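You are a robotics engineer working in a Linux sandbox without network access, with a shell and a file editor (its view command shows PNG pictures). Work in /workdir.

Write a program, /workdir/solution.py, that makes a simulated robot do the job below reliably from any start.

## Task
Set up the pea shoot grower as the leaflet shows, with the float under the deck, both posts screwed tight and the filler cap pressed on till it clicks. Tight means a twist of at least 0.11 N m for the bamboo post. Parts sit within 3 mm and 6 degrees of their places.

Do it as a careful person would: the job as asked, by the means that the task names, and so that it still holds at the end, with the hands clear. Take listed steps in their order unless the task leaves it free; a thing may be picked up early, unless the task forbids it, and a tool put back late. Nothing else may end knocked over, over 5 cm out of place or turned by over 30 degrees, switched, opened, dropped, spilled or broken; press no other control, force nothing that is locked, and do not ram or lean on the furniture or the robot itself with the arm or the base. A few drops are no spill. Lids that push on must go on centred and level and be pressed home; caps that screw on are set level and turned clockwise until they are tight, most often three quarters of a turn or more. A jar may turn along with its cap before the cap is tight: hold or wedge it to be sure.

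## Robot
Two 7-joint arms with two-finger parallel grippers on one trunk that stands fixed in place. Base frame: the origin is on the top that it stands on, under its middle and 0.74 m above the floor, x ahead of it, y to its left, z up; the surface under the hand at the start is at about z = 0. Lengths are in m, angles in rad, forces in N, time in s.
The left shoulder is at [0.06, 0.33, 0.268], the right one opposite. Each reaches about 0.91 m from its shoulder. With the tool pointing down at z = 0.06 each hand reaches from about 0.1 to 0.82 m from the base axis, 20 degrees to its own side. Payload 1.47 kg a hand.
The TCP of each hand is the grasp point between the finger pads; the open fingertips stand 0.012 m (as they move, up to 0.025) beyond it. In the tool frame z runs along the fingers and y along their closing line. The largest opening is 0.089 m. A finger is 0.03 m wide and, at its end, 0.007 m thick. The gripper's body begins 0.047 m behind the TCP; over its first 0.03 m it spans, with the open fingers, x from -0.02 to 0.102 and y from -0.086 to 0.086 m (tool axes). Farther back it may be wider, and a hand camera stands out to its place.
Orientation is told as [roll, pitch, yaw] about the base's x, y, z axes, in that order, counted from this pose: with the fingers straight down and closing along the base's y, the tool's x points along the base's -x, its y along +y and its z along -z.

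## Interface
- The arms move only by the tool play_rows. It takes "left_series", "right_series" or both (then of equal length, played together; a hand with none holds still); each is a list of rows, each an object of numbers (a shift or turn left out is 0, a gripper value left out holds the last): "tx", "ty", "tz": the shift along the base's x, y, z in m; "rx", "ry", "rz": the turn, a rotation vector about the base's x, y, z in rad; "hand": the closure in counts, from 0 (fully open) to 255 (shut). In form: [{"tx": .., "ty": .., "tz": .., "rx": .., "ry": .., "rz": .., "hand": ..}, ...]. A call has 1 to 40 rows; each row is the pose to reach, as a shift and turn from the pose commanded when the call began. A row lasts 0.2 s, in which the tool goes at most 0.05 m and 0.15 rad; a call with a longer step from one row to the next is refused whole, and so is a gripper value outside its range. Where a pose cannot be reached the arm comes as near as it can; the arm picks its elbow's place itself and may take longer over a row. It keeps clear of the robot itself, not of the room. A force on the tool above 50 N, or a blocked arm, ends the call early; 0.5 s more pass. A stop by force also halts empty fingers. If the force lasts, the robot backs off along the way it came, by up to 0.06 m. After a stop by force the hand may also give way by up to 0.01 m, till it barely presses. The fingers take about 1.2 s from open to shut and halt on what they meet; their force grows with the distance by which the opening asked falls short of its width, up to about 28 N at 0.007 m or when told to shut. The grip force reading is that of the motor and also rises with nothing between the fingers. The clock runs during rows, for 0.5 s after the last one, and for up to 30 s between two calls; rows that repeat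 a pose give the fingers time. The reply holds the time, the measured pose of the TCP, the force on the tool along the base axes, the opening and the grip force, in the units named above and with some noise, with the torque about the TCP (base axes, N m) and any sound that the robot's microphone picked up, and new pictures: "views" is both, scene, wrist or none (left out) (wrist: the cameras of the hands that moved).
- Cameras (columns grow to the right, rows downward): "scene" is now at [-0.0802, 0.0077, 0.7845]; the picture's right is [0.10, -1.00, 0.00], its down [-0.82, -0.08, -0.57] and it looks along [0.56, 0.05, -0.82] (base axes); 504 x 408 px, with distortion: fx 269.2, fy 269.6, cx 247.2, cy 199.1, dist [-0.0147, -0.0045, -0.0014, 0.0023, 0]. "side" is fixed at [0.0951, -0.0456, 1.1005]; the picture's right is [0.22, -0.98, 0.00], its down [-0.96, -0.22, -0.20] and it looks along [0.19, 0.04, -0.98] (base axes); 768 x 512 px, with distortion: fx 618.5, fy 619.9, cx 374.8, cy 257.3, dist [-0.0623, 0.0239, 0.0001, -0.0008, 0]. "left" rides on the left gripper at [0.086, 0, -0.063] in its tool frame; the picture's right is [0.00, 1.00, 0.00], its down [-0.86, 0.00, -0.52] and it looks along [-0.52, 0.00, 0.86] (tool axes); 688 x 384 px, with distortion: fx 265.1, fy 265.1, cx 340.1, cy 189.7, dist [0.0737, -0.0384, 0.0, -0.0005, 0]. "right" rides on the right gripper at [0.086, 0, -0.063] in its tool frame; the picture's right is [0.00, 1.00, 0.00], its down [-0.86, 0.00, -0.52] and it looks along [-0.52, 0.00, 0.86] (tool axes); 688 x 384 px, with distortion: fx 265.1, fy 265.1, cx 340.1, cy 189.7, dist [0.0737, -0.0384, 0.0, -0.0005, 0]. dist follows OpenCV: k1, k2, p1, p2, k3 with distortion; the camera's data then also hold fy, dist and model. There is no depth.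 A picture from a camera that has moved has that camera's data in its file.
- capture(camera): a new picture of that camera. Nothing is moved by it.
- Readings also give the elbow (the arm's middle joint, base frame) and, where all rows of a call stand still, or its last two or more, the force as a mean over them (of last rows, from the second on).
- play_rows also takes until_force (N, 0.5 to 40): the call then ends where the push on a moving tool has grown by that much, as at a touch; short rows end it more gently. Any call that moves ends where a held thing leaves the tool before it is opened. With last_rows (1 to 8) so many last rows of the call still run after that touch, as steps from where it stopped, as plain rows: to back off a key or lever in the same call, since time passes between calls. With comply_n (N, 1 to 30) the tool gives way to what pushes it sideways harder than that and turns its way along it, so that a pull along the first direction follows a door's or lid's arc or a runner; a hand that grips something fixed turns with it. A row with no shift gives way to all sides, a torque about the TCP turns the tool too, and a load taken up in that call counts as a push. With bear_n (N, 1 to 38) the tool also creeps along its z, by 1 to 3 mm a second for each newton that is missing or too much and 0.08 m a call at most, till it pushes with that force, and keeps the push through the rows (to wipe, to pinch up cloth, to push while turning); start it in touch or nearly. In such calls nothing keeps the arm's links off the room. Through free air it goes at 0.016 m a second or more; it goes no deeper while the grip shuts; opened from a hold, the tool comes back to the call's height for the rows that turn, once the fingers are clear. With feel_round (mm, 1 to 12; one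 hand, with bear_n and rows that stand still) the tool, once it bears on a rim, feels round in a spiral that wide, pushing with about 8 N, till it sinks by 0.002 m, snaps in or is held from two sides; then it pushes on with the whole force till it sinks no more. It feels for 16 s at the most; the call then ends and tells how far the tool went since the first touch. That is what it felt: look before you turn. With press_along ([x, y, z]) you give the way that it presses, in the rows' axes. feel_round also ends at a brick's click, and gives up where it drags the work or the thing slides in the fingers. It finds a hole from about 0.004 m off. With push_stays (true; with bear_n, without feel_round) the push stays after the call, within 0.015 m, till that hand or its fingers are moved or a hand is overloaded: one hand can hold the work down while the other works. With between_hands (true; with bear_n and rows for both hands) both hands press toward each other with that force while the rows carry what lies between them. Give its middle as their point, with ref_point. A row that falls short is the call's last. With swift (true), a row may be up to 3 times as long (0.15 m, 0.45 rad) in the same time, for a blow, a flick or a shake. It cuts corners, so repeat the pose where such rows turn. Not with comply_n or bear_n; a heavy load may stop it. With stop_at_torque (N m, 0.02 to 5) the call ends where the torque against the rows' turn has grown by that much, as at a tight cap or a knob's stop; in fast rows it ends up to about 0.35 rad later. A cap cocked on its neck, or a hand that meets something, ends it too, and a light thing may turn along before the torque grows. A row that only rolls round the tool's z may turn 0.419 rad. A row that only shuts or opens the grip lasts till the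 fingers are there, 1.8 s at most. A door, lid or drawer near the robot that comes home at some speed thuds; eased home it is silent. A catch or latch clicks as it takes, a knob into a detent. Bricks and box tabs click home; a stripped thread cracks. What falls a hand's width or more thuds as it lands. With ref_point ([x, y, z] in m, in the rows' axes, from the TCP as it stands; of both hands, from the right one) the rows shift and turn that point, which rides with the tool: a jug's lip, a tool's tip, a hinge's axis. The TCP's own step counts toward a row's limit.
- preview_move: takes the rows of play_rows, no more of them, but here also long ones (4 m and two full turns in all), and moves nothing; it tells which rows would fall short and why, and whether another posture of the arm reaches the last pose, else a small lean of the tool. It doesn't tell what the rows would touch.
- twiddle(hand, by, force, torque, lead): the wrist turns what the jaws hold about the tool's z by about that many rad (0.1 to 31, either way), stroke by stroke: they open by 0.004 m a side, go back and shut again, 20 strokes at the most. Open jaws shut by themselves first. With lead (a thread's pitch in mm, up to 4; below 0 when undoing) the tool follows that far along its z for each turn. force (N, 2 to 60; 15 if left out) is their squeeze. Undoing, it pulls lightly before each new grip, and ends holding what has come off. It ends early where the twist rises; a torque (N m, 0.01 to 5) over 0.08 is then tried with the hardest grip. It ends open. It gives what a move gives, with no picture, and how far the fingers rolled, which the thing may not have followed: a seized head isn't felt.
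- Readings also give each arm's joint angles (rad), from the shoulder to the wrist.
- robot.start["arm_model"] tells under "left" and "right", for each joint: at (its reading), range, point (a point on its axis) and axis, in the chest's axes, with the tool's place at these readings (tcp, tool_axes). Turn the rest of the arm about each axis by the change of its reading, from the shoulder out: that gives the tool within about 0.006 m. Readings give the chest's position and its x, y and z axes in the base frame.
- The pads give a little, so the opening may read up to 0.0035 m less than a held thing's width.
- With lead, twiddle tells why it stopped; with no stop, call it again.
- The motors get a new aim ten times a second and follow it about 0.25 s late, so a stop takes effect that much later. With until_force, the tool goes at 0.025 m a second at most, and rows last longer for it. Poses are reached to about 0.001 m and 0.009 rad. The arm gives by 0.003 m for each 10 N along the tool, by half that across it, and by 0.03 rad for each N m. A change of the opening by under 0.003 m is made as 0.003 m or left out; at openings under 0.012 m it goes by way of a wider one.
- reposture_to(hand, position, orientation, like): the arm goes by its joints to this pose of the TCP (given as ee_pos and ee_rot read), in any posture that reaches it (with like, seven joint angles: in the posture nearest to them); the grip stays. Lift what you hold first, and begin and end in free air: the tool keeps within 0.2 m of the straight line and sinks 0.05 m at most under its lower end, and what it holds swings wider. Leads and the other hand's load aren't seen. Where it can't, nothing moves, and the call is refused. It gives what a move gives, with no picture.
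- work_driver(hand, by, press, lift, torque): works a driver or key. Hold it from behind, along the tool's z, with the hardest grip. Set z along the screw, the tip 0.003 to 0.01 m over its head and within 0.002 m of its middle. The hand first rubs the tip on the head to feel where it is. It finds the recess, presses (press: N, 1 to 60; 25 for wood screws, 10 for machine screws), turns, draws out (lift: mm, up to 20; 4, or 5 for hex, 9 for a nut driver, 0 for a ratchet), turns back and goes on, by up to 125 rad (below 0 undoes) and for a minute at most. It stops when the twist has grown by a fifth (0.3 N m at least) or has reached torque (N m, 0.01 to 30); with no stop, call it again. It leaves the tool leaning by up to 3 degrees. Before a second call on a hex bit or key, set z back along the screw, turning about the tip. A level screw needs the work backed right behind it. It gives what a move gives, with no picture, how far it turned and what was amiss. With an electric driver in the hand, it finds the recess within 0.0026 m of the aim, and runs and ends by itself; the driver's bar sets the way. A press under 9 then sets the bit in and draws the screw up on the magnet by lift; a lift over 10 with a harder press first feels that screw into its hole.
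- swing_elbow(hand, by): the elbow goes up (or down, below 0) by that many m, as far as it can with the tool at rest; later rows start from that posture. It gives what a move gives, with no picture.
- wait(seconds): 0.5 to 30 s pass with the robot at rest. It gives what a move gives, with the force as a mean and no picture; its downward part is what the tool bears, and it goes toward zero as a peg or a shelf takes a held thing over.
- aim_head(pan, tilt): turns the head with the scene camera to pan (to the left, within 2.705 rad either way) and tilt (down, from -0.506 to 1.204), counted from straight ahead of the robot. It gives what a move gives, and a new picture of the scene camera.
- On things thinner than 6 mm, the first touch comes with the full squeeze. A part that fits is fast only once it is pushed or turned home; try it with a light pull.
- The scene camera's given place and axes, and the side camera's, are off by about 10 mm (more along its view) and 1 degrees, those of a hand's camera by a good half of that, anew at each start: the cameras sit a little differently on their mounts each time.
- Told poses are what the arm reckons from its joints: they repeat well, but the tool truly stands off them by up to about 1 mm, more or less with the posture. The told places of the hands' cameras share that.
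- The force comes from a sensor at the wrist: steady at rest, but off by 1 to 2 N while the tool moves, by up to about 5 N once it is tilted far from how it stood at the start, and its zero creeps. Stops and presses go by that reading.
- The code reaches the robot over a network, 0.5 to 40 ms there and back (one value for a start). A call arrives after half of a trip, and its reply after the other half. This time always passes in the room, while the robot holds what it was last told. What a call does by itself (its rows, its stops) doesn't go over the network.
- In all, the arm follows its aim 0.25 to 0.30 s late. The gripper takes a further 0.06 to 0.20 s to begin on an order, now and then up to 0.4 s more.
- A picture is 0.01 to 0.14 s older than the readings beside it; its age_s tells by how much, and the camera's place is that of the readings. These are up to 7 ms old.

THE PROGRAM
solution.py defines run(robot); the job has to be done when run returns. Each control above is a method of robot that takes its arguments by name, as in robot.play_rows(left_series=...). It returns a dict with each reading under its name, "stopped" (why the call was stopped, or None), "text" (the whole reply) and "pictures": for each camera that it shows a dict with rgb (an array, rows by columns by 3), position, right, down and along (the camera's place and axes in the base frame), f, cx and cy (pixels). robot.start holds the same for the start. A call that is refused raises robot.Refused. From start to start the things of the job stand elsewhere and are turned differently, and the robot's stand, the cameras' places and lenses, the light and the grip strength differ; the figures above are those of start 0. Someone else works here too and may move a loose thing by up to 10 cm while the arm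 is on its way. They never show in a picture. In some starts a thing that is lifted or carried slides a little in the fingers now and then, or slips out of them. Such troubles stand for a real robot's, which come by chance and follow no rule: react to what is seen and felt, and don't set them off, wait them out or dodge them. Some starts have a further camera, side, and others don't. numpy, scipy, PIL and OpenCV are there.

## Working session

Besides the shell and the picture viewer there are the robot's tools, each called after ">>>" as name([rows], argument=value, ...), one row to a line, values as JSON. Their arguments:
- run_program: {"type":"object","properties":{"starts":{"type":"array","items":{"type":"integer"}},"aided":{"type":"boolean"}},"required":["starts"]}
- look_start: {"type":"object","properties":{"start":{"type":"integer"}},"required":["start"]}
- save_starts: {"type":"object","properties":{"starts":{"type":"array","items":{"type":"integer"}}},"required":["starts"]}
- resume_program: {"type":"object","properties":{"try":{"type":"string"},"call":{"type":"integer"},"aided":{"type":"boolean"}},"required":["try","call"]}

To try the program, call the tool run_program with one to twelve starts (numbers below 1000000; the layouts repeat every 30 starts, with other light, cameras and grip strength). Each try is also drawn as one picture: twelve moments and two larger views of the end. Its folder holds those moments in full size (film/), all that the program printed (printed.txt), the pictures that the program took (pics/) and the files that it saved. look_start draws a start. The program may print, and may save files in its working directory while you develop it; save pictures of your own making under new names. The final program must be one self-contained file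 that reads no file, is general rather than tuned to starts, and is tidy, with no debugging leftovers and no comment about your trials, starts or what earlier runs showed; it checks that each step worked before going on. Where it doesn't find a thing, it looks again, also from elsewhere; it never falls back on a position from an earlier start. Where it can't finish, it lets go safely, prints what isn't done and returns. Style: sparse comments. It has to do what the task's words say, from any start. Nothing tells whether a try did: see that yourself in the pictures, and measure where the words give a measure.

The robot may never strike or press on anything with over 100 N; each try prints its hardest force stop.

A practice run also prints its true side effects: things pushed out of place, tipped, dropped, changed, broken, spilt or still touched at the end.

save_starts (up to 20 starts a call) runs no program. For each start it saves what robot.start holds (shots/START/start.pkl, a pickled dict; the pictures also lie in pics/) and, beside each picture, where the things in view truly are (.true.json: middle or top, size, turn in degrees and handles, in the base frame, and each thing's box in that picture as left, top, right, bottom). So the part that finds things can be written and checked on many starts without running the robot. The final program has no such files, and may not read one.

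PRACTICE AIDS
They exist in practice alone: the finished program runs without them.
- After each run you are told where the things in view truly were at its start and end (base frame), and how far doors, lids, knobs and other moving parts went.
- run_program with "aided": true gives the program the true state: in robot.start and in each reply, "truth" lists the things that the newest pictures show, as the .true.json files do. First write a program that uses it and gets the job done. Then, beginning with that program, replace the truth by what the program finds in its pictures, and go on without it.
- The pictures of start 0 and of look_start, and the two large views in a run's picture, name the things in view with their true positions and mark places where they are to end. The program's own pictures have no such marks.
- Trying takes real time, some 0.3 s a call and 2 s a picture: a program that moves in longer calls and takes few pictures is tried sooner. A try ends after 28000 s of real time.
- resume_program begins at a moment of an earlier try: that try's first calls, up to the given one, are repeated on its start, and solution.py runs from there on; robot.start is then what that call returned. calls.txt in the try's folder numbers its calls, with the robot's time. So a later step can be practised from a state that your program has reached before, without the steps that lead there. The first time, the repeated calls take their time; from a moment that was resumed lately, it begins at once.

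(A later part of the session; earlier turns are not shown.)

>>> run_program(starts=[65,66,68,87,39,40,41,42,43,44,45,46], aided=true)

```text
start 65: the program ran to its end; ended at 853 s after 280 calls; force stops 0; side effects: none; picture: runs/024_start65/film.png
truly, at the start (base frame, m): grower trough middle [0.359, 0.023, 0.043], turned -47.0 degrees; water float middle [0.252, 0.309, 0.045], turned -90.0 degrees; pot deck middle [0.452, 0.345, 0.031], turned -90.0 degrees; plant pot middle [0.349, -0.21, 0.032], turned -98.0 degrees; seedling middle [0.245, -0.196, 0.041], turned -98.0 degrees; seedling dome middle [0.453, -0.224, 0.043], turned -98.0 degrees; plant pot middle [0.321, -0.289, 0.032], turned -109.0 degrees; seedling middle [0.234, -0.28, 0.041], turned -98.0 degrees; seedling dome middle [0.442, -0.309, 0.043], turned -98.0 degrees; plant pot middle [0.326, -0.379, 0.032], turned -98.0 degrees; seedling middle [0.222, -0.364, 0.041], turned -98.0 degrees; seedling dome middle [0.43, -0.393, 0.043], turned -98.0 degrees; bamboo rail middle [0.347, 0.344, 0.018], turned -90.0 degrees; filler cap middle [0.252, 0.249, 0.012], turned -90.0 degrees; bamboo post middle [0.252, 0.439, 0.07], turned -90.0 degrees; bamboo post middle [0.252, 0.374, 0.07], turned -90.0 degrees
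truly, at the end (base frame, m): grower trough middle [0.36, 0.024, 0.043], turned -47.0 degrees; water float middle [0.353, -0.037, 0.049], turned -92.0 degrees; pot deck middle [0.347, 0.014, 0.075], turned -47.0 degrees; plant pot middle [0.304, 0.079, 0.053], turned -70.0 degrees; seedling middle [0.305, 0.078, 0.066], turned -160.0 degrees; seedling dome middle [0.453, -0.224, 0.043], turned -98.0 degrees; plant pot middle [0.358, 0.024, 0.053], turned -65.0 degrees; seedling middle [0.359, 0.024, 0.066], turned -54.0 degrees; seedling dome middle [0.442, -0.309, 0.043], turned -98.0 degrees; plant pot middle [0.411, -0.033, 0.053], turned -8.0 degrees; seedling middle [0.044, -0.454, 0.017], turned 145.0 degrees; seedling dome middle [0.43, -0.393, 0.043], turned -98.0 degrees; bamboo rail middle [0.347, 0.344, 0.018], turned -90.0 degrees; filler cap middle [0.298, 0.021, 0.084], turned -66.0 degrees; bamboo post middle [0.47, -0.01, 0.138], turned -161.0 degrees; bamboo post middle [0.333, 0.136, 0.138], turned -134.0 degrees
t175 filler cap: it does not go onto its seat
t203 filler cap: the fingers did not get there
t625 seedling: it is not in the fingers as it should be
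t664 seedling: it is no longer where it was seen
t707 seedling: it is no longer where it was seen
t754 seedling: it is no longer where it was seen
t796 seedling: it is no longer where it was seen
t843 seedling: it is no longer where it was seen
Stopped: gave up on the seedling. Not done: 5
real 1321 cpu 43

start 66: the program ran to its end; ended at 768 s after 268 calls; force stops 0; side effects: none; picture: runs/024_start66/film.png
truly, at the start (base frame, m): grower trough middle [0.321, 0.018, 0.043], turned -21.0 degrees; water float middle [0.232, 0.338, 0.045], turned -98.0 degrees; pot deck middle [0.435, 0.345, 0.031], turned -98.0 degrees; plant pot middle [0.35, -0.187, 0.032], turned -87.0 degrees; seedling middle [0.245, -0.192, 0.041], turned -87.0 degrees; seedling dome middle [0.455, -0.181, 0.043], turned -87.0 degrees; plant pot middle [0.355, -0.272, 0.032], turned -87.0 degrees; seedling middle [0.25, -0.277, 0.041], turned -87.0 degrees; seedling dome middle [0.459, -0.266, 0.043], turned -87.0 degrees; plant pot middle [0.359, -0.357, 0.032], turned -87.0 degrees; seedling middle [0.254, -0.362, 0.041], turned -87.0 degrees; seedling dome middle [0.464, -0.351, 0.043], turned -87.0 degrees; bamboo rail middle [0.331, 0.359, 0.018], turned -98.0 degrees; filler cap middle [0.223, 0.278, 0.012], turned -98.0 degrees; bamboo post middle [0.25, 0.466, 0.07], turned -98.0 degrees; bamboo post middle [0.241, 0.402, 0.07], turned -98.0 degrees
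truly, at the end (base frame, m): grower trough middle [0.322, 0.019, 0.043], turned -21.0 degrees; water float middle [0.341, -0.039, 0.049], turned -74.0 degrees; pot deck middle [0.317, 0.006, 0.075], turned -21.0 degrees; plant pot middle [0.249, 0.048, 0.053], turned -49.0 degrees; seedling middle [0.251, 0.047, 0.066], turned -167.0 degrees; seedling dome middle [0.249, 0.048, 0.108], turned -123.0 degrees; plant pot middle [0.321, 0.019, 0.053], turned -49.0 degrees; seedling middle [0.321, 0.019, 0.066], turned -47.0 degrees; seedling dome middle [0.321, 0.019, 0.108], turned -48.0 degrees; plant pot middle [0.396, -0.01, 0.053], turned -63.0 degrees; seedling middle [0.395, -0.01, 0.066], turned -123.0 degrees; seedling dome middle [0.396, -0.011, 0.108], turned -33.0 degrees; bamboo rail middle [0.342, 0.072, 0.193], turned 159.0 degrees; filler cap middle [0.269, -0.009, 0.084], turned -133.0 degrees; bamboo post middle [0.435, 0.036, 0.138], turned -163.0 degrees; bamboo post middle [0.249, 0.108, 0.138], turned -179.0 degrees
t501 seedling: stopped in row 2 (right hand): the held thing left the 
t530 seedling: stopped in row 2 (right hand): the held thing left the 
t572 seedling: it is not among the parts seen
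real 1263 cpu 31

start 68: the program ran to its end; ended at 704 s after 230 calls; force stops 0; side effects: none; picture: runs/024_start68/film.png
truly, at the start (base frame, m): grower trough middle [0.289, 0.079, 0.043], turned 147.0 degrees; water float middle [0.199, 0.344, 0.045], turned -89.0 degrees; pot deck middle [0.398, 0.381, 0.031], turned -90.0 degrees; plant pot middle [0.295, -0.135, 0.032], turned -89.0 degrees; seedling middle [0.19, -0.137, 0.041], turned -89.0 degrees; seedling dome middle [0.4, -0.134, 0.043], turned -89.0 degrees; plant pot middle [0.297, -0.22, 0.032], turned -89.0 degrees; seedling middle [0.192, -0.222, 0.041], turned -89.0 degrees; seedling dome middle [0.402, -0.219, 0.043], turned -89.0 degrees; plant pot middle [0.298, -0.305, 0.032], turned -89.0 degrees; seedling middle [0.193, -0.307, 0.041], turned -89.0 degrees; seedling dome middle [0.403, -0.304, 0.043], turned -89.0 degrees; bamboo rail middle [0.294, 0.38, 0.018], turned -89.0 degrees; filler cap middle [0.199, 0.284, 0.012], turned -89.0 degrees; bamboo post middle [0.198, 0.474, 0.07], turned -89.0 degrees; bamboo post middle [0.198, 0.409, 0.07], turned -89.0 degrees
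truly, at the end (base frame, m): grower trough middle [0.29, 0.079, 0.043], turned 147.0 degrees; water float middle [0.283, 0.139, 0.049], turned -93.0 degrees; pot deck middle [0.299, 0.092, 0.075], turned 147.0 degrees; plant pot middle [0.356, 0.037, 0.053], turned -121.0 degrees; seedling middle [0.355, 0.037, 0.066], turned -92.0 degrees; seedling dome middle [0.356, 0.038, 0.108], turned -62.0 degrees; plant pot middle [0.29, 0.079, 0.053], turned -56.0 degrees; seedling middle [0.29, 0.079, 0.066], turned -75.0 degrees; seedling dome middle [0.29, 0.08, 0.108], turned -47.0 degrees; plant pot middle [0.226, 0.124, 0.053], turned -16.0 degrees; seedling middle [0.227, 0.125, 0.066], turned -77.0 degrees; seedling dome middle [0.226, 0.123, 0.108], turned -17.0 degrees; bamboo rail middle [0.259, 0.031, 0.193], turned 147.0 degrees; filler cap middle [0.348, 0.097, 0.084], turned -122.0 degrees; bamboo post middle [0.175, 0.085, 0.138], turned 163.0 degrees; bamboo post middle [0.342, -0.023, 0.138], turned -159.0 degrees
t541 seedling: stopped in row 2 (right hand): the held thing left the 
real 1173 cpu 29

start 87: the program ran to its end; ended at 754 s after 262 calls; force stops 0; side effects: none; picture: runs/024_start87/film.png
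truly, at the start (base frame, m): grower trough middle [0.325, 0.116, 0.043], turned 13.0 degrees; water float middle [0.236, 0.374, 0.045], turned -91.0 degrees; pot deck middle [0.436, 0.406, 0.031], turned -91.0 degrees; plant pot middle [0.337, -0.141, 0.032], turned -89.0 degrees; seedling middle [0.232, -0.144, 0.041], turned -89.0 degrees; seedling dome middle [0.442, -0.139, 0.043], turned -89.0 degrees; plant pot middle [0.339, -0.226, 0.032], turned -89.0 degrees; seedling middle [0.234, -0.229, 0.041], turned -89.0 degrees; seedling dome middle [0.444, -0.224, 0.043], turned -89.0 degrees; plant pot middle [0.341, -0.311, 0.032], turned -89.0 degrees; seedling middle [0.236, -0.314, 0.041], turned -89.0 degrees; seedling dome middle [0.446, -0.309, 0.043], turned -89.0 degrees; bamboo rail middle [0.314, 0.426, 0.016], turned -110.0 degrees; filler cap middle [0.235, 0.314, 0.012], turned -91.0 degrees; bamboo post middle [0.238, 0.504, 0.07], turned -91.0 degrees; bamboo post middle [0.237, 0.439, 0.07], turned -91.0 degrees
truly, at the end (base frame, m): grower trough middle [0.325, 0.119, 0.043], turned 12.0 degrees; water float middle [0.372, 0.081, 0.049], turned -35.0 degrees; pot deck middle [0.328, 0.104, 0.075], turned 12.0 degrees; plant pot middle [0.249, 0.102, 0.053], turned -167.0 degrees; seedling middle [0.249, 0.101, 0.066], turned -105.0 degrees; seedling dome middle [0.249, 0.102, 0.108], turned -91.0 degrees; plant pot middle [0.325, 0.118, 0.053], turned -47.0 degrees; seedling middle [0.325, 0.117, 0.066], turned -29.0 degrees; seedling dome middle [0.325, 0.118, 0.108], turned -47.0 degrees; plant pot middle [0.402, 0.133, 0.053], turned -62.0 degrees; seedling middle [0.402, 0.134, 0.066], turned -180.0 degrees; seedling dome middle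 [0.402, 0.134, 0.108], turned -121.0 degrees; bamboo rail middle [0.313, 0.175, 0.193], turned -168.0 degrees; filler cap middle [0.297, 0.066, 0.084], turned -140.0 degrees; bamboo post middle [0.411, 0.195, 0.138], turned -153.0 degrees; bamboo post middle [0.215, 0.154, 0.138], turned -169.0 degrees
t542 seedling: stopped in row 2 (right hand): the held thing left the 
t692 rail: it is not in the fingers as it should be
real 1276 cpu 32

start 39: the program ran to its end; ended at 766 s after 265 calls; force stops 0; side effects: grow plug broken; picture: runs/024_start39/film.png
truly, at the start (base frame, m): grower trough middle [0.294, 0.031, 0.043], turned 99.0 degrees; water float middle [0.248, 0.305, 0.045], turned -84.0 degrees; pot deck middle [0.443, 0.36, 0.031], turned -84.0 degrees; plant pot middle [0.336, -0.196, 0.032], turned -87.0 degrees; seedling middle [0.231, -0.201, 0.041], turned -87.0 degrees; seedling dome middle [0.44, -0.192, 0.043], turned -87.0 degrees; plant pot middle [0.34, -0.281, 0.032], turned -87.0 degrees; seedling middle [0.235, -0.286, 0.041], turned -87.0 degrees; seedling dome middle [0.444, -0.276, 0.043], turned -87.0 degrees; plant pot middle [0.344, -0.366, 0.032], turned -87.0 degrees; seedling middle [0.239, -0.371, 0.041], turned -87.0 degrees; seedling dome middle [0.448, -0.361, 0.043], turned -87.0 degrees; bamboo rail middle [0.339, 0.35, 0.018], turned -84.0 degrees; filler cap middle [0.254, 0.246, 0.012], turned -84.0 degrees; bamboo post middle [0.235, 0.435, 0.07], turned -84.0 degrees; bamboo post middle [0.241, 0.37, 0.07], turned -84.0 degrees
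truly, at the end (base frame, m): grower trough middle [0.294, 0.033, 0.043], turned 98.0 degrees; water float middle [0.335, 0.078, 0.049], turned -120.0 degrees; pot deck middle [0.31, 0.034, 0.075], turned 98.0 degrees; plant pot middle [0.306, -0.044, 0.053], turned -79.0 degrees; seedling middle [0.306, -0.044, 0.066], turned -79.0 degrees; seedling dome middle [0.307, -0.044, 0.108], turned -49.0 degrees; plant pot middle [0.297, 0.033, 0.053], turned -49.0 degrees; seedling middle [0.297, 0.033, 0.066], turned -35.0 degrees; seedling dome middle [0.296, 0.034, 0.108], turned -34.0 degrees; plant pot middle [0.285, 0.11, 0.053], turned -20.0 degrees; seedling middle [0.288, 0.111, 0.066], turned -124.0 degrees; seedling dome middle [0.284, 0.11, 0.108], turned -19.0 degrees; bamboo rail middle [0.238, 0.024, 0.193], turned -81.0 degrees; filler cap middle [0.346, 0.0, 0.084], turned -137.0 degrees; bamboo post middle [0.223, 0.124, 0.138], turned -161.0 degrees; bamboo post middle [0.252, -0.074, 0.138], turned -159.0 degrees
t538 seedling: stopped in row 2 (right hand): the held thing left the 
t569 seedling: stopped in row 2 (right hand): the held thing left the 
t602 seedling: stopped in row 2 (right hand): the held thing left the 
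real 1236 cpu 30

start 40: the program ran to its end; ended at 721 s after 255 calls; force stops 0; side effects: grow plug broken; grow plug broken; picture: runs/024_start40/film.png
truly, at the start (base frame, m): grower trough middle [0.322, 0.014, 0.043], turned 17.0 degrees; water float middle [0.253, 0.252, 0.045], turned -91.0 degrees; pot deck middle [0.453, 0.285, 0.031], turned -91.0 degrees; plant pot middle [0.356, -0.21, 0.032], turned -90.0 degrees; seedling middle [0.251, -0.21, 0.041], turned -90.0 degrees; seedling dome middle [0.461, -0.209, 0.043], turned -90.0 degrees; plant pot middle [0.37, -0.303, 0.032], turned -70.0 degrees; seedling middle [0.251, -0.295, 0.041], turned -90.0 degrees; seedling dome middle [0.461, -0.294, 0.043], turned -90.0 degrees; plant pot middle [0.356, -0.38, 0.032], turned -90.0 degrees; seedling middle [0.251, -0.38, 0.041], turned -90.0 degrees; seedling dome middle [0.461, -0.379, 0.043], turned -90.0 degrees; bamboo rail middle [0.348, 0.286, 0.018], turned -91.0 degrees; filler cap middle [0.252, 0.192, 0.012], turned -91.0 degrees; bamboo post middle [0.254, 0.382, 0.07], turned -91.0 degrees; bamboo post middle [0.254, 0.317, 0.07], turned -91.0 degrees
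truly, at the end (base frame, m): grower trough middle [0.322, 0.016, 0.043], turned 17.0 degrees; water float middle [0.372, -0.017, 0.049], turned -134.0 degrees; pot deck middle [0.326, 0.001, 0.075], turned 17.0 degrees; plant pot middle [0.247, -0.007, 0.053], turned -163.0 degrees; seedling middle [0.248, -0.007, 0.066], turned -120.0 degrees; seedling dome middle [0.247, -0.007, 0.108], turned -88.0 degrees; plant pot middle [0.322, 0.015, 0.053], turned -23.0 degrees; seedling middle [0.323, 0.016, 0.066], turned -100.0 degrees; seedling dome middle [0.322, 0.015, 0.108], turned -43.0 degrees; plant pot middle [0.398, 0.037, 0.053], turned -88.0 degrees; seedling middle [0.397, 0.036, 0.066], turned -118.0 degrees; seedling dome middle [0.398, 0.037, 0.108], turned -103.0 degrees; bamboo rail middle [0.305, 0.072, 0.193], turned -163.0 degrees; filler cap middle [0.298, -0.04, 0.084], turned -117.0 degrees; bamboo post middle [0.402, 0.099, 0.138], turned -133.0 degrees; bamboo post middle [0.21, 0.042, 0.138], turned -149.0 degrees
t471 seedling: stopped in row 2 (right hand): the held thing left the 
t527 seedling: stopped in row 2 (right hand): the held thing left the 
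real 1180 cpu 30

start 41: the program ran to its end; ended at 633 s after 219 calls; force stops 0; side effects: grow plug broken; picture: runs/024_start41/film.png
truly, at the start (base frame, m): grower trough middle [0.358, 0.016, 0.043], turned -83.0 degrees; water float middle [0.241, 0.295, 0.045], turned -96.0 degrees; pot deck middle [0.444, 0.31, 0.031], turned -96.0 degrees; plant pot middle [0.35, -0.195, 0.032], turned -92.0 degrees; seedling middle [0.245, -0.191, 0.041], turned -92.0 degrees; seedling dome middle [0.455, -0.199, 0.043], turned -92.0 degrees; plant pot middle [0.316, -0.281, 0.032], turned 78.0 degrees; seedling middle [0.241, -0.276, 0.041], turned -92.0 degrees; seedling dome middle [0.451, -0.284, 0.043], turned -92.0 degrees; plant pot middle [0.343, -0.365, 0.032], turned -92.0 degrees; seedling middle [0.238, -0.361, 0.041], turned -92.0 degrees; seedling dome middle [0.448, -0.369, 0.043], turned -92.0 degrees; bamboo rail middle [0.339, 0.32, 0.018], turned -96.0 degrees; filler cap middle [0.235, 0.235, 0.012], turned -96.0 degrees; bamboo post middle [0.254, 0.424, 0.07], turned -96.0 degrees; bamboo post middle [0.247, 0.359, 0.07], turned -96.0 degrees
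truly, at the end (base frame, m): grower trough middle [0.359, 0.016, 0.043], turned -84.0 degrees; water float middle [0.315, -0.027, 0.049], turned -135.0 degrees; pot deck middle [0.344, 0.015, 0.075], turned -84.0 degrees; plant pot middle [0.349, 0.095, 0.053], turned -41.0 degrees; seedling middle [0.205, -0.198, 0.019], turned -91.0 degrees; seedling dome middle [0.455, -0.199, 0.043], turned -92.0 degrees; plant pot middle [0.358, 0.015, 0.053], turned 114.0 degrees; seedling middle [0.241, -0.276, 0.041], turned -92.0 degrees; seedling dome middle [0.451, -0.284, 0.043], turned -92.0 degrees; plant pot middle [0.367, -0.061, 0.053], turned 49.0 degrees; seedling middle [0.238, -0.361, 0.041], turned -92.0 degrees; seedling dome middle [0.448, -0.369, 0.043], turned -92.0 degrees; bamboo rail middle [0.339, 0.32, 0.018], turned -96.0 degrees; filler cap middle [0.309, 0.051, 0.084], turned -119.0 degrees; bamboo post middle [0.426, -0.077, 0.138], turned -160.0 degrees; bamboo post middle [0.404, 0.122, 0.138], turned -148.0 degrees
t447 pot: it is no longer where it was seen
t499 seedling: stopped in row 2 (right hand): the held thing left the 
t526 seedling: stopped in row 2 (right hand): the held thing left the 
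t552 seedling: it is no longer where it was seen
t583 seedling: the fingers did not close on it
t601 seedling: it is no longer where it was seen
t626 seedling: stopped in row 2 (right hand): the held thing left the 
Stopped: gave up on the seedling. Not done: 7
real 1028 cpu 35

start 42: the program ran to its end; ended at 843 s after 326 calls; force stops 0; side effects: grow plug broken; grow plug broken; picture: runs/024_start42/film.png
truly, at the start (base frame, m): grower trough middle [0.342, -0.016, 0.043], turned 15.0 degrees; water float middle [0.24, 0.31, 0.045], turned -83.0 degrees; pot deck middle [0.435, 0.368, 0.031], turned -84.0 degrees; plant pot middle [0.355, -0.211, 0.032], turned -97.0 degrees; seedling middle [0.251, -0.198, 0.041], turned -97.0 degrees; seedling dome middle [0.46, -0.224, 0.043], turned -97.0 degrees; plant pot middle [0.345, -0.295, 0.032], turned -97.0 degrees; seedling middle [0.241, -0.282, 0.041], turned -97.0 degrees; seedling dome middle [0.449, -0.308, 0.043], turned -97.0 degrees; plant pot middle [0.334, -0.38, 0.032], turned -97.0 degrees; seedling middle [0.23, -0.367, 0.041], turned -97.0 degrees; seedling dome middle [0.439, -0.393, 0.043], turned -97.0 degrees; bamboo rail middle [0.331, 0.356, 0.018], turned -83.0 degrees; filler cap middle [0.247, 0.251, 0.012], turned -83.0 degrees; bamboo post middle [0.225, 0.44, 0.07], turned -83.0 degrees; bamboo post middle [0.233, 0.375, 0.07], turned -83.0 degrees
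truly, at the end (base frame, m): grower trough middle [0.342, -0.015, 0.043], turned 15.0 degrees; water float middle [0.392, -0.051, 0.049], turned -39.0 degrees; pot deck middle [0.345, -0.03, 0.075], turned 15.0 degrees; plant pot middle [0.265, -0.036, 0.053], turned -66.0 degrees; seedling middle [0.265, -0.035, 0.066], turned -128.0 degrees; seedling dome middle [0.265, -0.036, 0.108], turned -82.0 degrees; plant pot middle [0.342, -0.016, 0.053], turned -51.0 degrees; seedling middle [0.341, -0.016, 0.066], turned -130.0 degrees; seedling dome middle [0.344, -0.017, 0.108], turned -51.0 degrees; plant pot middle [0.417, 0.005, 0.053], turned -97.0 degrees; seedling middle [0.416, 0.006, 0.066], turned 142.0 degrees; seedling dome middle [0.417, 0.005, 0.108], turned -112.0 degrees; bamboo rail middle [0.327, 0.04, 0.193], turned -165.0 degrees; filler cap middle [0.316, -0.07, 0.084], turned -113.0 degrees; bamboo post middle [0.424, 0.065, 0.138], turned -158.0 degrees; bamboo post middle [0.231, 0.015, 0.138], turned -159.0 degrees
t471 seedling: stopped in row 2 (right hand): the held thing left the 
t525 seedling: stopped in row 2 (right hand): the held thing left the 
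t549 seedling: stopped in row 2 (right hand): the held thing left the 
t573 seedling: stopped in row 2 (right hand): the held thing left the 
t631 seedling: stopped in row 2 (right hand): the held thing left the 
t659 seedling: the fingers did not close on it
t797 rail: stopped in row 5 (left hand): the held thing left the tool;
real 1366 cpu 37

start 43: the program ran to its end; ended at 729 s after 254 calls; force stops 0; side effects: none; picture: runs/024_start43/film.png
truly, at the start (base frame, m): grower trough middle [0.381, 0.014, 0.043], turned -18.0 degrees; water float middle [0.258, 0.309, 0.045], turned -91.0 degrees; pot deck middle [0.458, 0.341, 0.031], turned -91.0 degrees; plant pot middle [0.347, -0.205, 0.032], turned -91.0 degrees; seedling middle [0.242, -0.203, 0.041], turned -91.0 degrees; seedling dome middle [0.452, -0.208, 0.043], turned -91.0 degrees; plant pot middle [0.345, -0.29, 0.032], turned -91.0 degrees; seedling middle [0.24, -0.288, 0.041], turned -91.0 degrees; seedling dome middle [0.45, -0.293, 0.043], turned -91.0 degrees; plant pot middle [0.343, -0.375, 0.032], turned -91.0 degrees; seedling middle [0.238, -0.373, 0.041], turned -91.0 degrees; seedling dome middle [0.448, -0.378, 0.043], turned -91.0 degrees; bamboo rail middle [0.354, 0.342, 0.018], turned -91.0 degrees; filler cap middle [0.257, 0.249, 0.012], turned -91.0 degrees; bamboo post middle [0.26, 0.439, 0.07], turned -91.0 degrees; bamboo post middle [0.259, 0.374, 0.07], turned -91.0 degrees
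truly, at the end (base frame, m): grower trough middle [0.382, 0.016, 0.043], turned -19.0 degrees; water float middle [0.404, -0.04, 0.049], turned -65.0 degrees; pot deck middle [0.378, 0.001, 0.075], turned -18.0 degrees; plant pot middle [0.308, 0.04, 0.053], turned 160.0 degrees; seedling middle [0.308, 0.04, 0.066], turned -169.0 degrees; seedling dome middle [0.308, 0.04, 0.108], turned -125.0 degrees; plant pot middle [0.381, 0.015, 0.053], turned -49.0 degrees; seedling middle [0.38, 0.016, 0.066], turned -50.0 degrees; seedling dome middle [0.38, 0.015, 0.108], turned -50.0 degrees; plant pot middle [0.456, -0.01, 0.053], turned -83.0 degrees; seedling middle [0.456, -0.009, 0.066], turned -81.0 degrees; seedling dome middle [0.456, -0.01, 0.108], turned -139.0 degrees; bamboo rail middle [0.4, 0.07, 0.193], turned 161.0 degrees; filler cap middle [0.331, -0.016, 0.084], turned -125.0 degrees; bamboo post middle [0.495, 0.038, 0.138], turned -149.0 degrees; bamboo post middle [0.305, 0.102, 0.138], turned -151.0 degrees
t475 seedling: stopped in row 2 (right hand): the held thing left the 
t556 seedling: stopped in row 2 (right hand): the held thing left the 
real 1217 cpu 29

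start 44: the program ran to its end; ended at 837 s after 266 calls; force stops 0; side effects: grow plug broken; picture: runs/024_start44/film.png
truly, at the start (base frame, m): grower trough middle [0.34, -0.023, 0.043], turned 123.0 degrees; water float middle [0.199, 0.255, 0.045], turned -91.0 degrees; pot deck middle [0.399, 0.287, 0.031], turned -91.0 degrees; plant pot middle [0.305, -0.26, 0.032], turned -91.0 degrees; seedling middle [0.2, -0.259, 0.041], turned -91.0 degrees; seedling dome middle [0.41, -0.261, 0.043], turned -91.0 degrees; plant pot middle [0.304, -0.345, 0.032], turned -91.0 degrees; seedling middle [0.199, -0.343, 0.041], turned -91.0 degrees; seedling dome middle [0.409, -0.346, 0.043], turned -91.0 degrees; plant pot middle [0.303, -0.43, 0.032], turned -91.0 degrees; seedling middle [0.198, -0.428, 0.041], turned -91.0 degrees; seedling dome middle [0.408, -0.431, 0.043], turned -91.0 degrees; bamboo rail middle [0.294, 0.288, 0.018], turned -91.0 degrees; filler cap middle [0.198, 0.195, 0.012], turned -91.0 degrees; bamboo post middle [0.2, 0.385, 0.07], turned -91.0 degrees; bamboo post middle [0.199, 0.32, 0.07], turned -91.0 degrees
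truly, at the end (base frame, m): grower trough middle [0.34, -0.023, 0.043], turned 123.0 degrees; water float middle [0.358, 0.035, 0.049], turned -118.0 degrees; pot deck middle [0.353, -0.015, 0.075], turned 123.0 degrees; plant pot middle [0.384, -0.088, 0.053], turned -147.0 degrees; seedling middle [0.2, -0.259, 0.041], turned -91.0 degrees; seedling dome middle [0.41, -0.261, 0.043], turned -91.0 degrees; plant pot middle [0.342, -0.022, 0.053], turned -42.0 degrees; seedling middle [0.341, -0.023, 0.066], turned -44.0 degrees; seedling dome middle [0.409, -0.346, 0.043], turned -91.0 degrees; plant pot middle [0.298, 0.043, 0.053], turned -13.0 degrees; seedling middle [0.384, -0.087, 0.066], turned -58.0 degrees; seedling dome middle [0.408, -0.431, 0.043], turned -91.0 degrees; bamboo rail middle [0.294, 0.288, 0.018], turned -91.0 degrees; filler cap middle [0.401, -0.031, 0.084], turned -103.0 degrees; bamboo post middle [0.238, 0.03, 0.138], turned -174.0 degrees; bamboo post middle [0.346, -0.138, 0.138], turned -142.0 degrees
t154 deck: it does not go onto its seat
t575 seedling: stopped in row 2 (right hand): the held thing left the 
t619 seedling: it is not among the parts seen
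t664 seedling: it is not among the parts seen
t694 seedling: it was not found
t729 seedling: it was not found
t764 seedling: it was not found
t798 seedling: it was not found
t834 seedling: it was not found
Stopped: gave up on the seedling. Not done: 5
real 1326 cpu 49

start 45: the program ran to its end; ended at 809 s after 288 calls; force stops 0; side effects: grow plug broken; grow plug broken; picture: runs/024_start45/film.png
truly, at the start (base frame, m): grower trough middle [0.338, 0.013, 0.043], turned -146.0 degrees; water float middle [0.242, 0.303, 0.045], turned -96.0 degrees; pot deck middle [0.444, 0.317, 0.031], turned -96.0 degrees; plant pot middle [0.363, -0.195, 0.032], turned -90.0 degrees; seedling middle [0.258, -0.195, 0.041], turned -90.0 degrees; seedling dome middle [0.468, -0.195, 0.043], turned -90.0 degrees; plant pot middle [0.363, -0.28, 0.032], turned -90.0 degrees; seedling middle [0.258, -0.28, 0.041], turned -90.0 degrees; seedling dome middle [0.468, -0.28, 0.043], turned -90.0 degrees; plant pot middle [0.363, -0.365, 0.032], turned -90.0 degrees; seedling middle [0.258, -0.365, 0.041], turned -90.0 degrees; seedling dome middle [0.468, -0.365, 0.043], turned -90.0 degrees; bamboo rail middle [0.34, 0.328, 0.018], turned -96.0 degrees; filler cap middle [0.235, 0.243, 0.012], turned -96.0 degrees; bamboo post middle [0.255, 0.432, 0.07], turned -96.0 degrees; bamboo post middle [0.248, 0.367, 0.07], turned -96.0 degrees
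truly, at the end (base frame, m): grower trough middle [0.338, 0.012, 0.043], turned -146.0 degrees; water float middle [0.28, 0.029, 0.049], turned 163.0 degrees; pot deck middle [0.329, 0.024, 0.075], turned -146.0 degrees; plant pot middle [0.401, 0.057, 0.053], turned -26.0 degrees; seedling middle [0.402, 0.058, 0.066], turned 41.0 degrees; seedling dome middle [0.402, 0.056, 0.108], turned -40.0 degrees; plant pot middle [0.337, 0.013, 0.053], turned -26.0 degrees; seedling middle [0.336, 0.014, 0.066], turned -55.0 degrees; seedling dome middle [0.336, 0.013, 0.108], turned -41.0 degrees; plant pot middle [0.272, -0.032, 0.053], turned 34.0 degrees; seedling middle [0.271, -0.033, 0.066], turned 5.0 degrees; seedling dome middle [0.273, -0.031, 0.108], turned -26.0 degrees; bamboo rail middle [0.371, -0.036, 0.193], turned -146.0 degrees; filler cap middle [0.344, 0.072, 0.084], turned -106.0 degrees; bamboo post middle [0.287, -0.092, 0.138], turned 177.0 degrees; bamboo post middle [0.453, 0.02, 0.138], turned -143.0 degrees
t506 seedling: stopped in row 2 (right hand): the held thing left the 
t572 seedling: stopped in row 2 (right hand): the held thing left the 
t658 dome: it is no longer where it was seen
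t766 rail: stopped in row 4 (left hand): the held thing left the tool;
real 1302 cpu 32

start 46: the program ran to its end; ended at 781 s after 276 calls; force stops 0; side effects: grow plug broken; grow plug broken; picture: runs/024_start46/film.png
truly, at the start (base frame, m): grower trough middle [0.339, -0.007, 0.043], turned -175.0 degrees; water float middle [0.227, 0.243, 0.045], turned -93.0 degrees; pot deck middle [0.428, 0.268, 0.031], turned -93.0 degrees; plant pot middle [0.341, -0.206, 0.032], turned -90.0 degrees; seedling middle [0.236, -0.206, 0.041], turned -90.0 degrees; seedling dome middle [0.446, -0.207, 0.043], turned -90.0 degrees; plant pot middle [0.34, -0.291, 0.032], turned -90.0 degrees; seedling middle [0.235, -0.291, 0.041], turned -90.0 degrees; seedling dome middle [0.445, -0.292, 0.043], turned -90.0 degrees; plant pot middle [0.34, -0.376, 0.032], turned -90.0 degrees; seedling middle [0.235, -0.376, 0.041], turned -90.0 degrees; seedling dome middle [0.445, -0.377, 0.043], turned -90.0 degrees; bamboo rail middle [0.323, 0.273, 0.018], turned -93.0 degrees; filler cap middle [0.223, 0.183, 0.012], turned -93.0 degrees; bamboo post middle [0.234, 0.373, 0.07], turned -93.0 degrees; bamboo post middle [0.23, 0.308, 0.07], turned -93.0 degrees
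truly, at the end (base frame, m): grower trough middle [0.339, -0.007, 0.043], turned -175.0 degrees; water float middle [0.296, 0.036, 0.049], turned -44.0 degrees; pot deck middle [0.339, 0.007, 0.075], turned -175.0 degrees; plant pot middle [0.418, 0.0, 0.053], turned -70.0 degrees; seedling middle [0.417, 0.0, 0.066], turned -40.0 degrees; seedling dome middle [0.417, 0.0, 0.108], turned -55.0 degrees; plant pot middle [0.34, -0.007, 0.053], turned -40.0 degrees; seedling middle [0.34, -0.01, 0.066], turned 55.0 degrees; seedling dome middle [0.339, -0.007, 0.108], turned -40.0 degrees; plant pot middle [0.262, -0.014, 0.053], turned 5.0 degrees; seedling middle [0.26, -0.013, 0.066], turned 39.0 degrees; seedling dome middle [0.262, -0.014, 0.108], turned -25.0 degrees; bamboo rail middle [0.344, -0.064, 0.193], turned -175.0 degrees; filler cap middle [0.375, 0.041, 0.084], turned -87.0 degrees; bamboo post middle [0.244, -0.073, 0.138], turned -170.0 degrees; bamboo post middle [0.444, -0.055, 0.138], turned -125.0 degrees
t510 seedling: stopped in row 2 (right hand): the held thing left the 
t537 seedling: stopped in row 2 (right hand): the held thing left the 
t602 seedling: stopped in row 2 (right hand): the held thing left the 
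t654 dome: it is no longer where it was seen
real 1286 cpu 30
```

```bash
cd /workdir; for s in 40 68 43; do echo "=== $s"; awk '/^== seedling/{f=1} /^== dome/{f=0} f' runs/024_start$s/log.txt | grep -E "^#|seedling|in hand|close look" | cut -c1-330 | sed -E "s/ 'j'.*//; s/ j \[[^]]*\]//; s/M \[[^]]*\]//" | grep -E "series': 2\}|left the|in hand|close look|^==" | head -40; done
```

```text
=== 40
== seedling
  close look [249.8 -210.6 3.9 | yaw 0.0 tilt 0.00,0.00] share 1.00 colour 0.42 moved 0.5
#137 t467 play_rows {'right_series': 2} -> [0.2546, -0.2112, 0.0662] [0.0, -0.302, 2.885] F [-0.05, 0.68, 0.04]  w 0.0389 0.0 
#138 t468 play_rows {'right_series': 2} -> [0.2546, -0.2112, 0.0662] [0.0, -0.302, 2.887] F [-0.06, 0.67, 0.16]  w 0.0352 0.6 
#139 t469 play_rows {'right_series': 2} -> [0.2545, -0.2112, 0.0662] [0.0, -0.302, 2.885] F [-0.06, 0.68, 0.1]  w 0.0379 0.0 
#140 t470 play_rows {'right_series': 2} -> [0.2546, -0.2112, 0.0664] [0.0, -0.302, 2.885] F [-0.07, 0.66, 0.41]  w 0.0324 19.8 
#141 t471 play_rows {'right_series': 18, 'views': 'wrist'} -> [0.2546, -0.2115, 0.101] [0.0, -0.302, 2.887] F [0.2, 0.4, -0.2]  w 0.034 0.0 {'stopped': 'stopped in row 2 (right hand): the held thing left the tool; the commanded pose is now the measured one', 'stopped i
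seedling: stopped in row 2 (right hand): the held thing left the tool; the commanded pose is now the measured one
  close look [249.1 -211.8 3.9 | yaw 0.0 tilt 0.00,0.00] share 0.84 colour 0.46 moved 1.9
#151 t491 play_rows {'right_series': 2} -> [0.2538, -0.2093, 0.067] [-0.004, -0.3, -2.613] F [-0.96, 0.95, 0.56]  w 0.0384 0.0 
#152 t492 play_rows {'right_series': 2} -> [0.2538, -0.2093, 0.0669] [-0.004, -0.3, -2.613] F [-0.97, 0.95, 0.54]  w 0.0343 0.0 
#153 t494 play_rows {'right_series': 2} -> [0.2538, -0.2093, 0.0669] [-0.004, -0.3, -2.613] F [-0.96, 0.97, 0.55]  w 0.0376 0.1 
#154 t494 play_rows {'right_series': 2} -> [0.2538, -0.2093, 0.0669] [-0.004, -0.3, -2.613] F [-0.94, 0.98, 0.62]  w 0.0336 0.4 
#155 t496 play_rows {'right_series': 2} -> [0.2538, -0.2093, 0.0668] [-0.004, -0.3, -2.613] F [-0.93, 0.97, 0.58]  w 0.0376 0.1 
#156 t497 play_rows {'right_series': 2} -> [0.2538, -0.2093, 0.0669] [-0.004, -0.3, -2.613] F [-0.94, 1.01, 0.71]  w 0.0336 1.3 
#157 t498 play_rows {'right_series': 2} -> [0.2538, -0.2093, 0.0668] [-0.004, -0.3, -2.613] F [-0.93, 0.99, 0.62]  w 0.036 0.0 
#158 t499 play_rows {'right_series': 2} -> [0.2538, -0.2093, 0.0669] [-0.004, -0.3, -2.613] F [-0.97, 1.0, 0.79]  w 0.0331 2.2 
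  in hand [-0.2  0.1 -0. ] [-0.1 -0.2 -0. ] share 0.54
#162 t512 play_rows {'right_series': 2} -> [0.252, -0.0071, 0.1099] [-0.005, -0.297, -3.109] F [-0.2, 0.68, 0.22]  w 0.0439 0.1 
== seedling
  close look [250.1 -295.6 3.9 | yaw 0.0 tilt 0.00,0.00] share 1.00 colour 0.45 moved 0.6
#168 t523 play_rows {'right_series': 2} -> [0.2526, -0.2956, 0.0669] [0.0, -0.152, 2.616] F [0.25, 0.34, 0.06]  w 0.0389 0.1 
#169 t524 play_rows {'right_series': 2} -> [0.2526, -0.2956, 0.0669] [0.0, -0.152, 2.616] F [0.26, 0.33, 0.2]  w 0.0352 0.6 
#170 t525 play_rows {'right_series': 2} -> [0.2526, -0.2956, 0.0668] [0.0, -0.152, 2.616] F [0.26, 0.35, 0.11]  w 0.0379 0.0 
#171 t527 play_rows {'right_series': 2} -> [0.2526, -0.2956, 0.067] [0.0, -0.152, 2.616] F [0.19, 0.36, 0.43]  w 0.0348 0.8 {'stopped': 'stopped in row 2 (right hand): the held thing left the tool; the commanded pose is now the measured one', 'stopped in row 2 (right han
seedling: stopped in row 2 (right hand): the held thing left the tool; the commanded pose is now the measured one
#172 t528 play_rows {'right_series': 2} -> [0.2526, -0.2956, 0.067] [0.0, -0.152, 2.616] F [0.25, 0.35, 0.11]  w 0.0432 0.1 
  close look [249.4 -295.9 3.6 | yaw 0.0 tilt 0.00,0.00] share 0.87 colour 0.43 moved 1.0
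#182 t548 play_rows {'right_series': 2} -> [0.2529, -0.295, 0.0665] [0.003, -0.152, -2.884] F [-0.29, 0.41, 0.24]  w 0.0389 0.1 
#183 t550 play_rows {'right_series': 2} -> [0.2529, -0.295, 0.0665] [0.003, -0.152, -2.884] F [-0.29, 0.4, 0.24]  w 0.0348 0.0 
#184 t551 play_rows {'right_series': 2} -> [0.2529, -0.295, 0.0664] [0.003, -0.152, -2.884] F [-0.29, 0.41, 0.23]  w 0.0379 0.0 
#185 t552 play_rows {'right_series': 2} -> [0.2527, -0.295, 0.0673] [0.003, -0.152, -2.884] F [-0.44, 0.35, 0.12]  w 0.034 1.2 
#186 t553 play_rows {'right_series': 2} -> [0.2527, -0.295, 0.0672] [0.003, -0.152, -2.884] F [-0.45, 0.36, 0.25]  w 0.0372 0.0 
#187 t554 play_rows {'right_series': 2} -> [0.2527, -0.295, 0.0672] [0.003, -0.152, -2.884] F [-0.47, 0.35, 0.4]  w 0.034 1.6 
  in hand [-0.1  0.2 -0. ] [-0.1 -0.2  0. ] share 0.51
#191 t568 play_rows {'right_series': 2} -> [0.3246, 0.016, 0.1088] [-0.003, -0.148, -3.11] F [-0.15, 0.57, -0.18]  w 0.0437 0.0 
== seedling
  close look [250.5 -380.3 3.8 | yaw 0.0 tilt 0.00,0.00] share 1.00 colour 0.48 moved 0.3
#197 t578 play_rows {'right_series': 2} -> [0.255, -0.3825, 0.0659] [0.002, -0.291, 2.358] F [0.56, 0.54, -0.16]  w 0.0384 0.0 
#198 t579 play_rows {'right_series': 2} -> [0.255, -0.3825, 0.0659] [0.002, -0.291, 2.358] F [0.56, 0.57, -0.01]  w 0.0352 1.4 
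=== 68
== seedling
  close look [191.2 -135.3 4.1 | yaw 0.0 tilt 0.00,0.00] share 0.98 colour 0.48 moved 0.7
#138 t485 play_rows {'right_series': 2} -> [0.1929, -0.1315, 0.0663] [0.003, -0.302, -2.092] F [0.54, -0.45, -0.11]  w 0.0387 0.0 
#139 t486 play_rows {'right_series': 2} -> [0.1929, -0.1315, 0.0663] [0.003, -0.302, -2.092] F [0.51, -0.43, -0.01]  w 0.0352 1.6 
  in hand [0.4 0.1 0.6] [-0.   0.6 -0. ] share 0.63
#143 t500 play_rows {'right_series': 2} -> [0.3583, 0.0419, 0.1099] [-0.007, -0.316, -2.15] F [0.43, -0.53, -0.12]  w 0.044 0.0 
== seedling
  close look [192.5 -220.6 4.1 | yaw 0.0 tilt 0.00,0.00] share 1.00 colour 0.50 moved 0.6
#149 t512 play_rows {'right_series': 2} -> [0.1938, -0.2198, 0.0679] [0.002, -0.152, -2.353] F [0.76, -0.33, 0.02]  w 0.0392 0.1 
#150 t514 play_rows {'right_series': 2} -> [0.1939, -0.2197, 0.068] [0.002, -0.152, -2.353] F [0.76, -0.31, 0.24]  w 0.0352 2.3 
  in hand [-0.1  0.1 -0.1] [-0. -0.  0.] share 0.76
#154 t528 play_rows {'right_series': 2} -> [0.2922, 0.0831, 0.1093] [0.0, -0.149, -2.152] F [0.43, -0.32, 0.05]  w 0.0435 0.1 
== seedling
  close look [193.4 -306.0 4.0 | yaw 0.0 tilt 0.00,0.00] share 0.96 colour 0.38 moved 0.7
#160 t540 play_rows {'right_series': 2} -> [0.198, -0.3076, 0.0652] [0.009, -0.304, -3.134] F [0.67, -0.7, -0.12]  w 0.0387 0.1 
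#161 t541 play_rows {'right_series': 2} -> [0.1981, -0.3075, 0.0654] [0.009, -0.304, -3.134] F [0.68, -0.65, 0.15]  w 0.0339 0.1 {'stopped': 'stopped in row 2 (right hand): the held thing left the tool; the commanded pose is now the measured one', 'stopped in row 2 (righ
seedling: stopped in row 2 (right hand): the held thing left the tool; the commanded pose is now the measured one
  close look [192.8 -307.7 3.8 | yaw 0.0 tilt 0.00,0.00] share 0.84 colour 0.49 moved 1.5
#171 t562 play_rows {'right_series': 2} -> [0.1953, -0.3053, 0.066] [-0.002, -0.302, -2.362] F [0.22, -0.48, 0.14]  w 0.0387 0.0 
#172 t563 play_rows {'right_series': 2} -> [0.1952, -0.3053, 0.066] [-0.002, -0.302, -2.362] F [0.23, -0.46, 0.14]  w 0.0347 0.1 
#173 t564 play_rows {'right_series': 2} -> [0.1952, -0.3053, 0.0659] [-0.002, -0.302, -2.362] F [0.23, -0.48, 0.14]  w 0.0376 0.1 
#174 t565 play_rows {'right_series': 2} -> [0.1951, -0.3054, 0.0671] [-0.002, -0.302, -2.362] F [0.32, -0.45, 0.03]  w 0.0344 0.4 
#175 t566 play_rows {'right_series': 2} -> [0.1951, -0.3054, 0.067] [-0.002, -0.302, -2.362] F [0.39, -0.38, 0.16]  w 0.0368 0.1 
#176 t567 play_rows {'right_series': 2} -> [0.1951, -0.3054, 0.0671] [-0.002, -0.302, -2.362] F [0.38, -0.37, 0.42]  w 0.0339 1.8 
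  in hand [-0.2  0.2 -0.1] [-0.2 -0.1  0. ] share 0.70
#180 t582 play_rows {'right_series': 2} -> [0.2285, 0.1279, 0.1092] [-0.007, -0.309, -2.147] F [0.37, -0.38, -0.09]  w 0.0435 0.0 
=== 43
== seedling
  close look [242.6 -203.2 4.0 | yaw 0.0 tilt 0.00,0.00] share 0.97 colour 0.42 moved 0.7
#139 t473 play_rows {'right_series': 2} -> [0.2463, -0.2026, 0.0664] [0.004, -0.299, 3.141] F [0.33, -0.06, -0.42]  w 0.0389 0.0 
#140 t475 play_rows {'right_series': 2} -> [0.2464, -0.2026, 0.0665] [0.004, -0.299, 3.141] F [0.37, -0.03, -0.14]  w 0.036 0.6 {'stopped': 'stopped in row 2 (right hand): the held thing left the tool; the commanded pose is now the measured one', 'stopped in row 2 (right 
seedling: stopped in row 2 (right hand): the held thing left the tool; the commanded pose is now the measured one
#141 t476 play_rows {'right_series': 2} -> [0.2464, -0.2026, 0.0665] [0.004, -0.299, 3.141] F [0.4, -0.04, -0.39]  w 0.0436 0.0 
  close look [242.4 -203.9 4.5 | yaw 0.0 tilt 0.00,0.00] share 0.77 colour 0.54 moved 0.7
#151 t495 play_rows {'right_series': 2} -> [0.2454, -0.2004, 0.0667] [0.0, -0.3, -2.36] F [0.29, -0.39, -0.18]  w 0.0389 0.0 
#152 t496 play_rows {'right_series': 2} -> [0.2454, -0.2003, 0.0666] [0.0, -0.3, -2.36] F [0.28, -0.38, -0.23]  w 0.0347 0.0 
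#153 t497 play_rows {'right_series': 2} -> [0.2454, -0.2003, 0.0666] [0.0, -0.3, -2.36] F [0.27, -0.38, -0.23]  w 0.038 0.1 
#154 t498 play_rows {'right_series': 2} -> [0.2454, -0.2003, 0.0665] [0.0, -0.3, -2.36] F [0.28, -0.39, -0.22]  w 0.0344 0.2 
#155 t499 play_rows {'right_series': 2} -> [0.2454, -0.2003, 0.0665] [0.0, -0.3, -2.36] F [0.31, -0.39, -0.2]  w 0.0373 0.1 
#156 t500 play_rows {'right_series': 2} -> [0.2454, -0.2003, 0.0665] [0.0, -0.3, -2.36] F [0.3, -0.34, -0.09]  w 0.034 1.3 
#157 t501 play_rows {'right_series': 2} -> [0.2454, -0.2003, 0.0664] [0.0, -0.3, -2.36] F [0.31, -0.33, -0.18]  w 0.0364 0.0 
#158 t502 play_rows {'right_series': 2} -> [0.2454, -0.2003, 0.0665] [0.0, -0.3, -2.36] F [0.31, -0.35, -0.02]  w 0.034 2.1 
  in hand [-0.1  0.1  0.1] [-0.2  0.1 -0. ] share 0.70
#162 t516 play_rows {'right_series': 2} -> [0.3117, 0.037, 0.1099] [-0.002, -0.295, 2.562] F [0.63, 0.14, -0.63]  w 0.0445 0.0 
== seedling
  close look [240.5 -288.1 3.8 | yaw 0.0 tilt 0.00,0.00] share 1.00 colour 0.47 moved 0.3
#168 t528 play_rows {'right_series': 2} -> [0.2408, -0.2862, 0.0671] [0.0, -0.152, -2.356] F [0.41, -0.36, -0.17]  w 0.0383 0.1 
#169 t529 play_rows {'right_series': 2} -> [0.2408, -0.2862, 0.0671] [0.0, -0.152, -2.356] F [0.38, -0.37, -0.02]  w 0.0353 1.7 
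  in hand [-0.1  0.2 -0.1] [-0.1  0.1  0. ] share 0.66
#173 t542 play_rows {'right_series': 2} -> [0.3808, 0.0172, 0.1089] [-0.001, -0.152, -1.623] F [0.28, -0.35, 0.01]  w 0.0439 0.1 
== seedling
  close look [238.4 -373.3 3.9 | yaw 0.0 tilt 0.00,0.00] share 0.98 colour 0.37 moved 0.3
#179 t555 play_rows {'right_series': 2} -> [0.2412, -0.3755, 0.0666] [-0.002, -0.298, 2.358] F [0.55, -0.03, -0.68]  w 0.0389 0.1 
#180 t556 play_rows {'right_series': 2} -> [0.2413, -0.3756, 0.0668] [-0.002, -0.298, 2.358] F [0.54, -0.07, -0.43]  w 0.0344 0.1 {'stopped': 'stopped in row 2 (right hand): the held thing left the tool; the commanded pose is now the measured one', 'stopped in row 2 (righ
seedling: stopped in row 2 (right hand): the held thing left the tool; the commanded pose is now the measured one
  close look [238.9 -372.4 3.8 | yaw 0.0 tilt 0.00,0.00] share 0.84 colour 0.44 moved 0.7
#191 t579 play_rows {'right_series': 2} -> [0.2381, -0.3751, 0.0675] [0.002, -0.3, 1.574] F [0.61, -0.12, -0.25]  w 0.0389 0.1 
#192 t580 play_rows {'right_series': 2} -> [0.2381, -0.3751, 0.0675] [0.0, -0.3, 1.574] F [0.63, -0.13, -0.24]  w 0.0347 0.3 
#193 t581 play_rows {'right_series': 2} -> [0.2381, -0.3751, 0.0675] [0.0, -0.3, 1.574] F [0.64, -0.12, -0.27]  w 0.038 0.0 
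#194 t582 play_rows {'right_series': 2} -> [0.2381, -0.3751, 0.0675] [0.0, -0.3, 1.574] F [0.61, -0.12, -0.18]  w 0.0347 0.9 
#195 t583 play_rows {'right_series': 2} -> [0.2381, -0.375, 0.0674] [0.002, -0.3, 1.573] F [0.62, -0.13, -0.24]  w 0.0373 0.0 
#196 t585 play_rows {'right_series': 2} -> [0.2381, -0.3751, 0.0675] [0.0, -0.3, 1.574] F [0.6, -0.15, -0.12]  w 0.0344 2.3 
  in hand [-1.  -0.1  4.4] [ 0.1 -1.   0. ] share 0.71
#200 t599 play_rows {'right_series': 2} -> [0.4564, -0.0157, 0.1093] [0.004, -0.281, 1.78] F [0.5, -0.1, -0.4]  w 0.0439 0.1 
```

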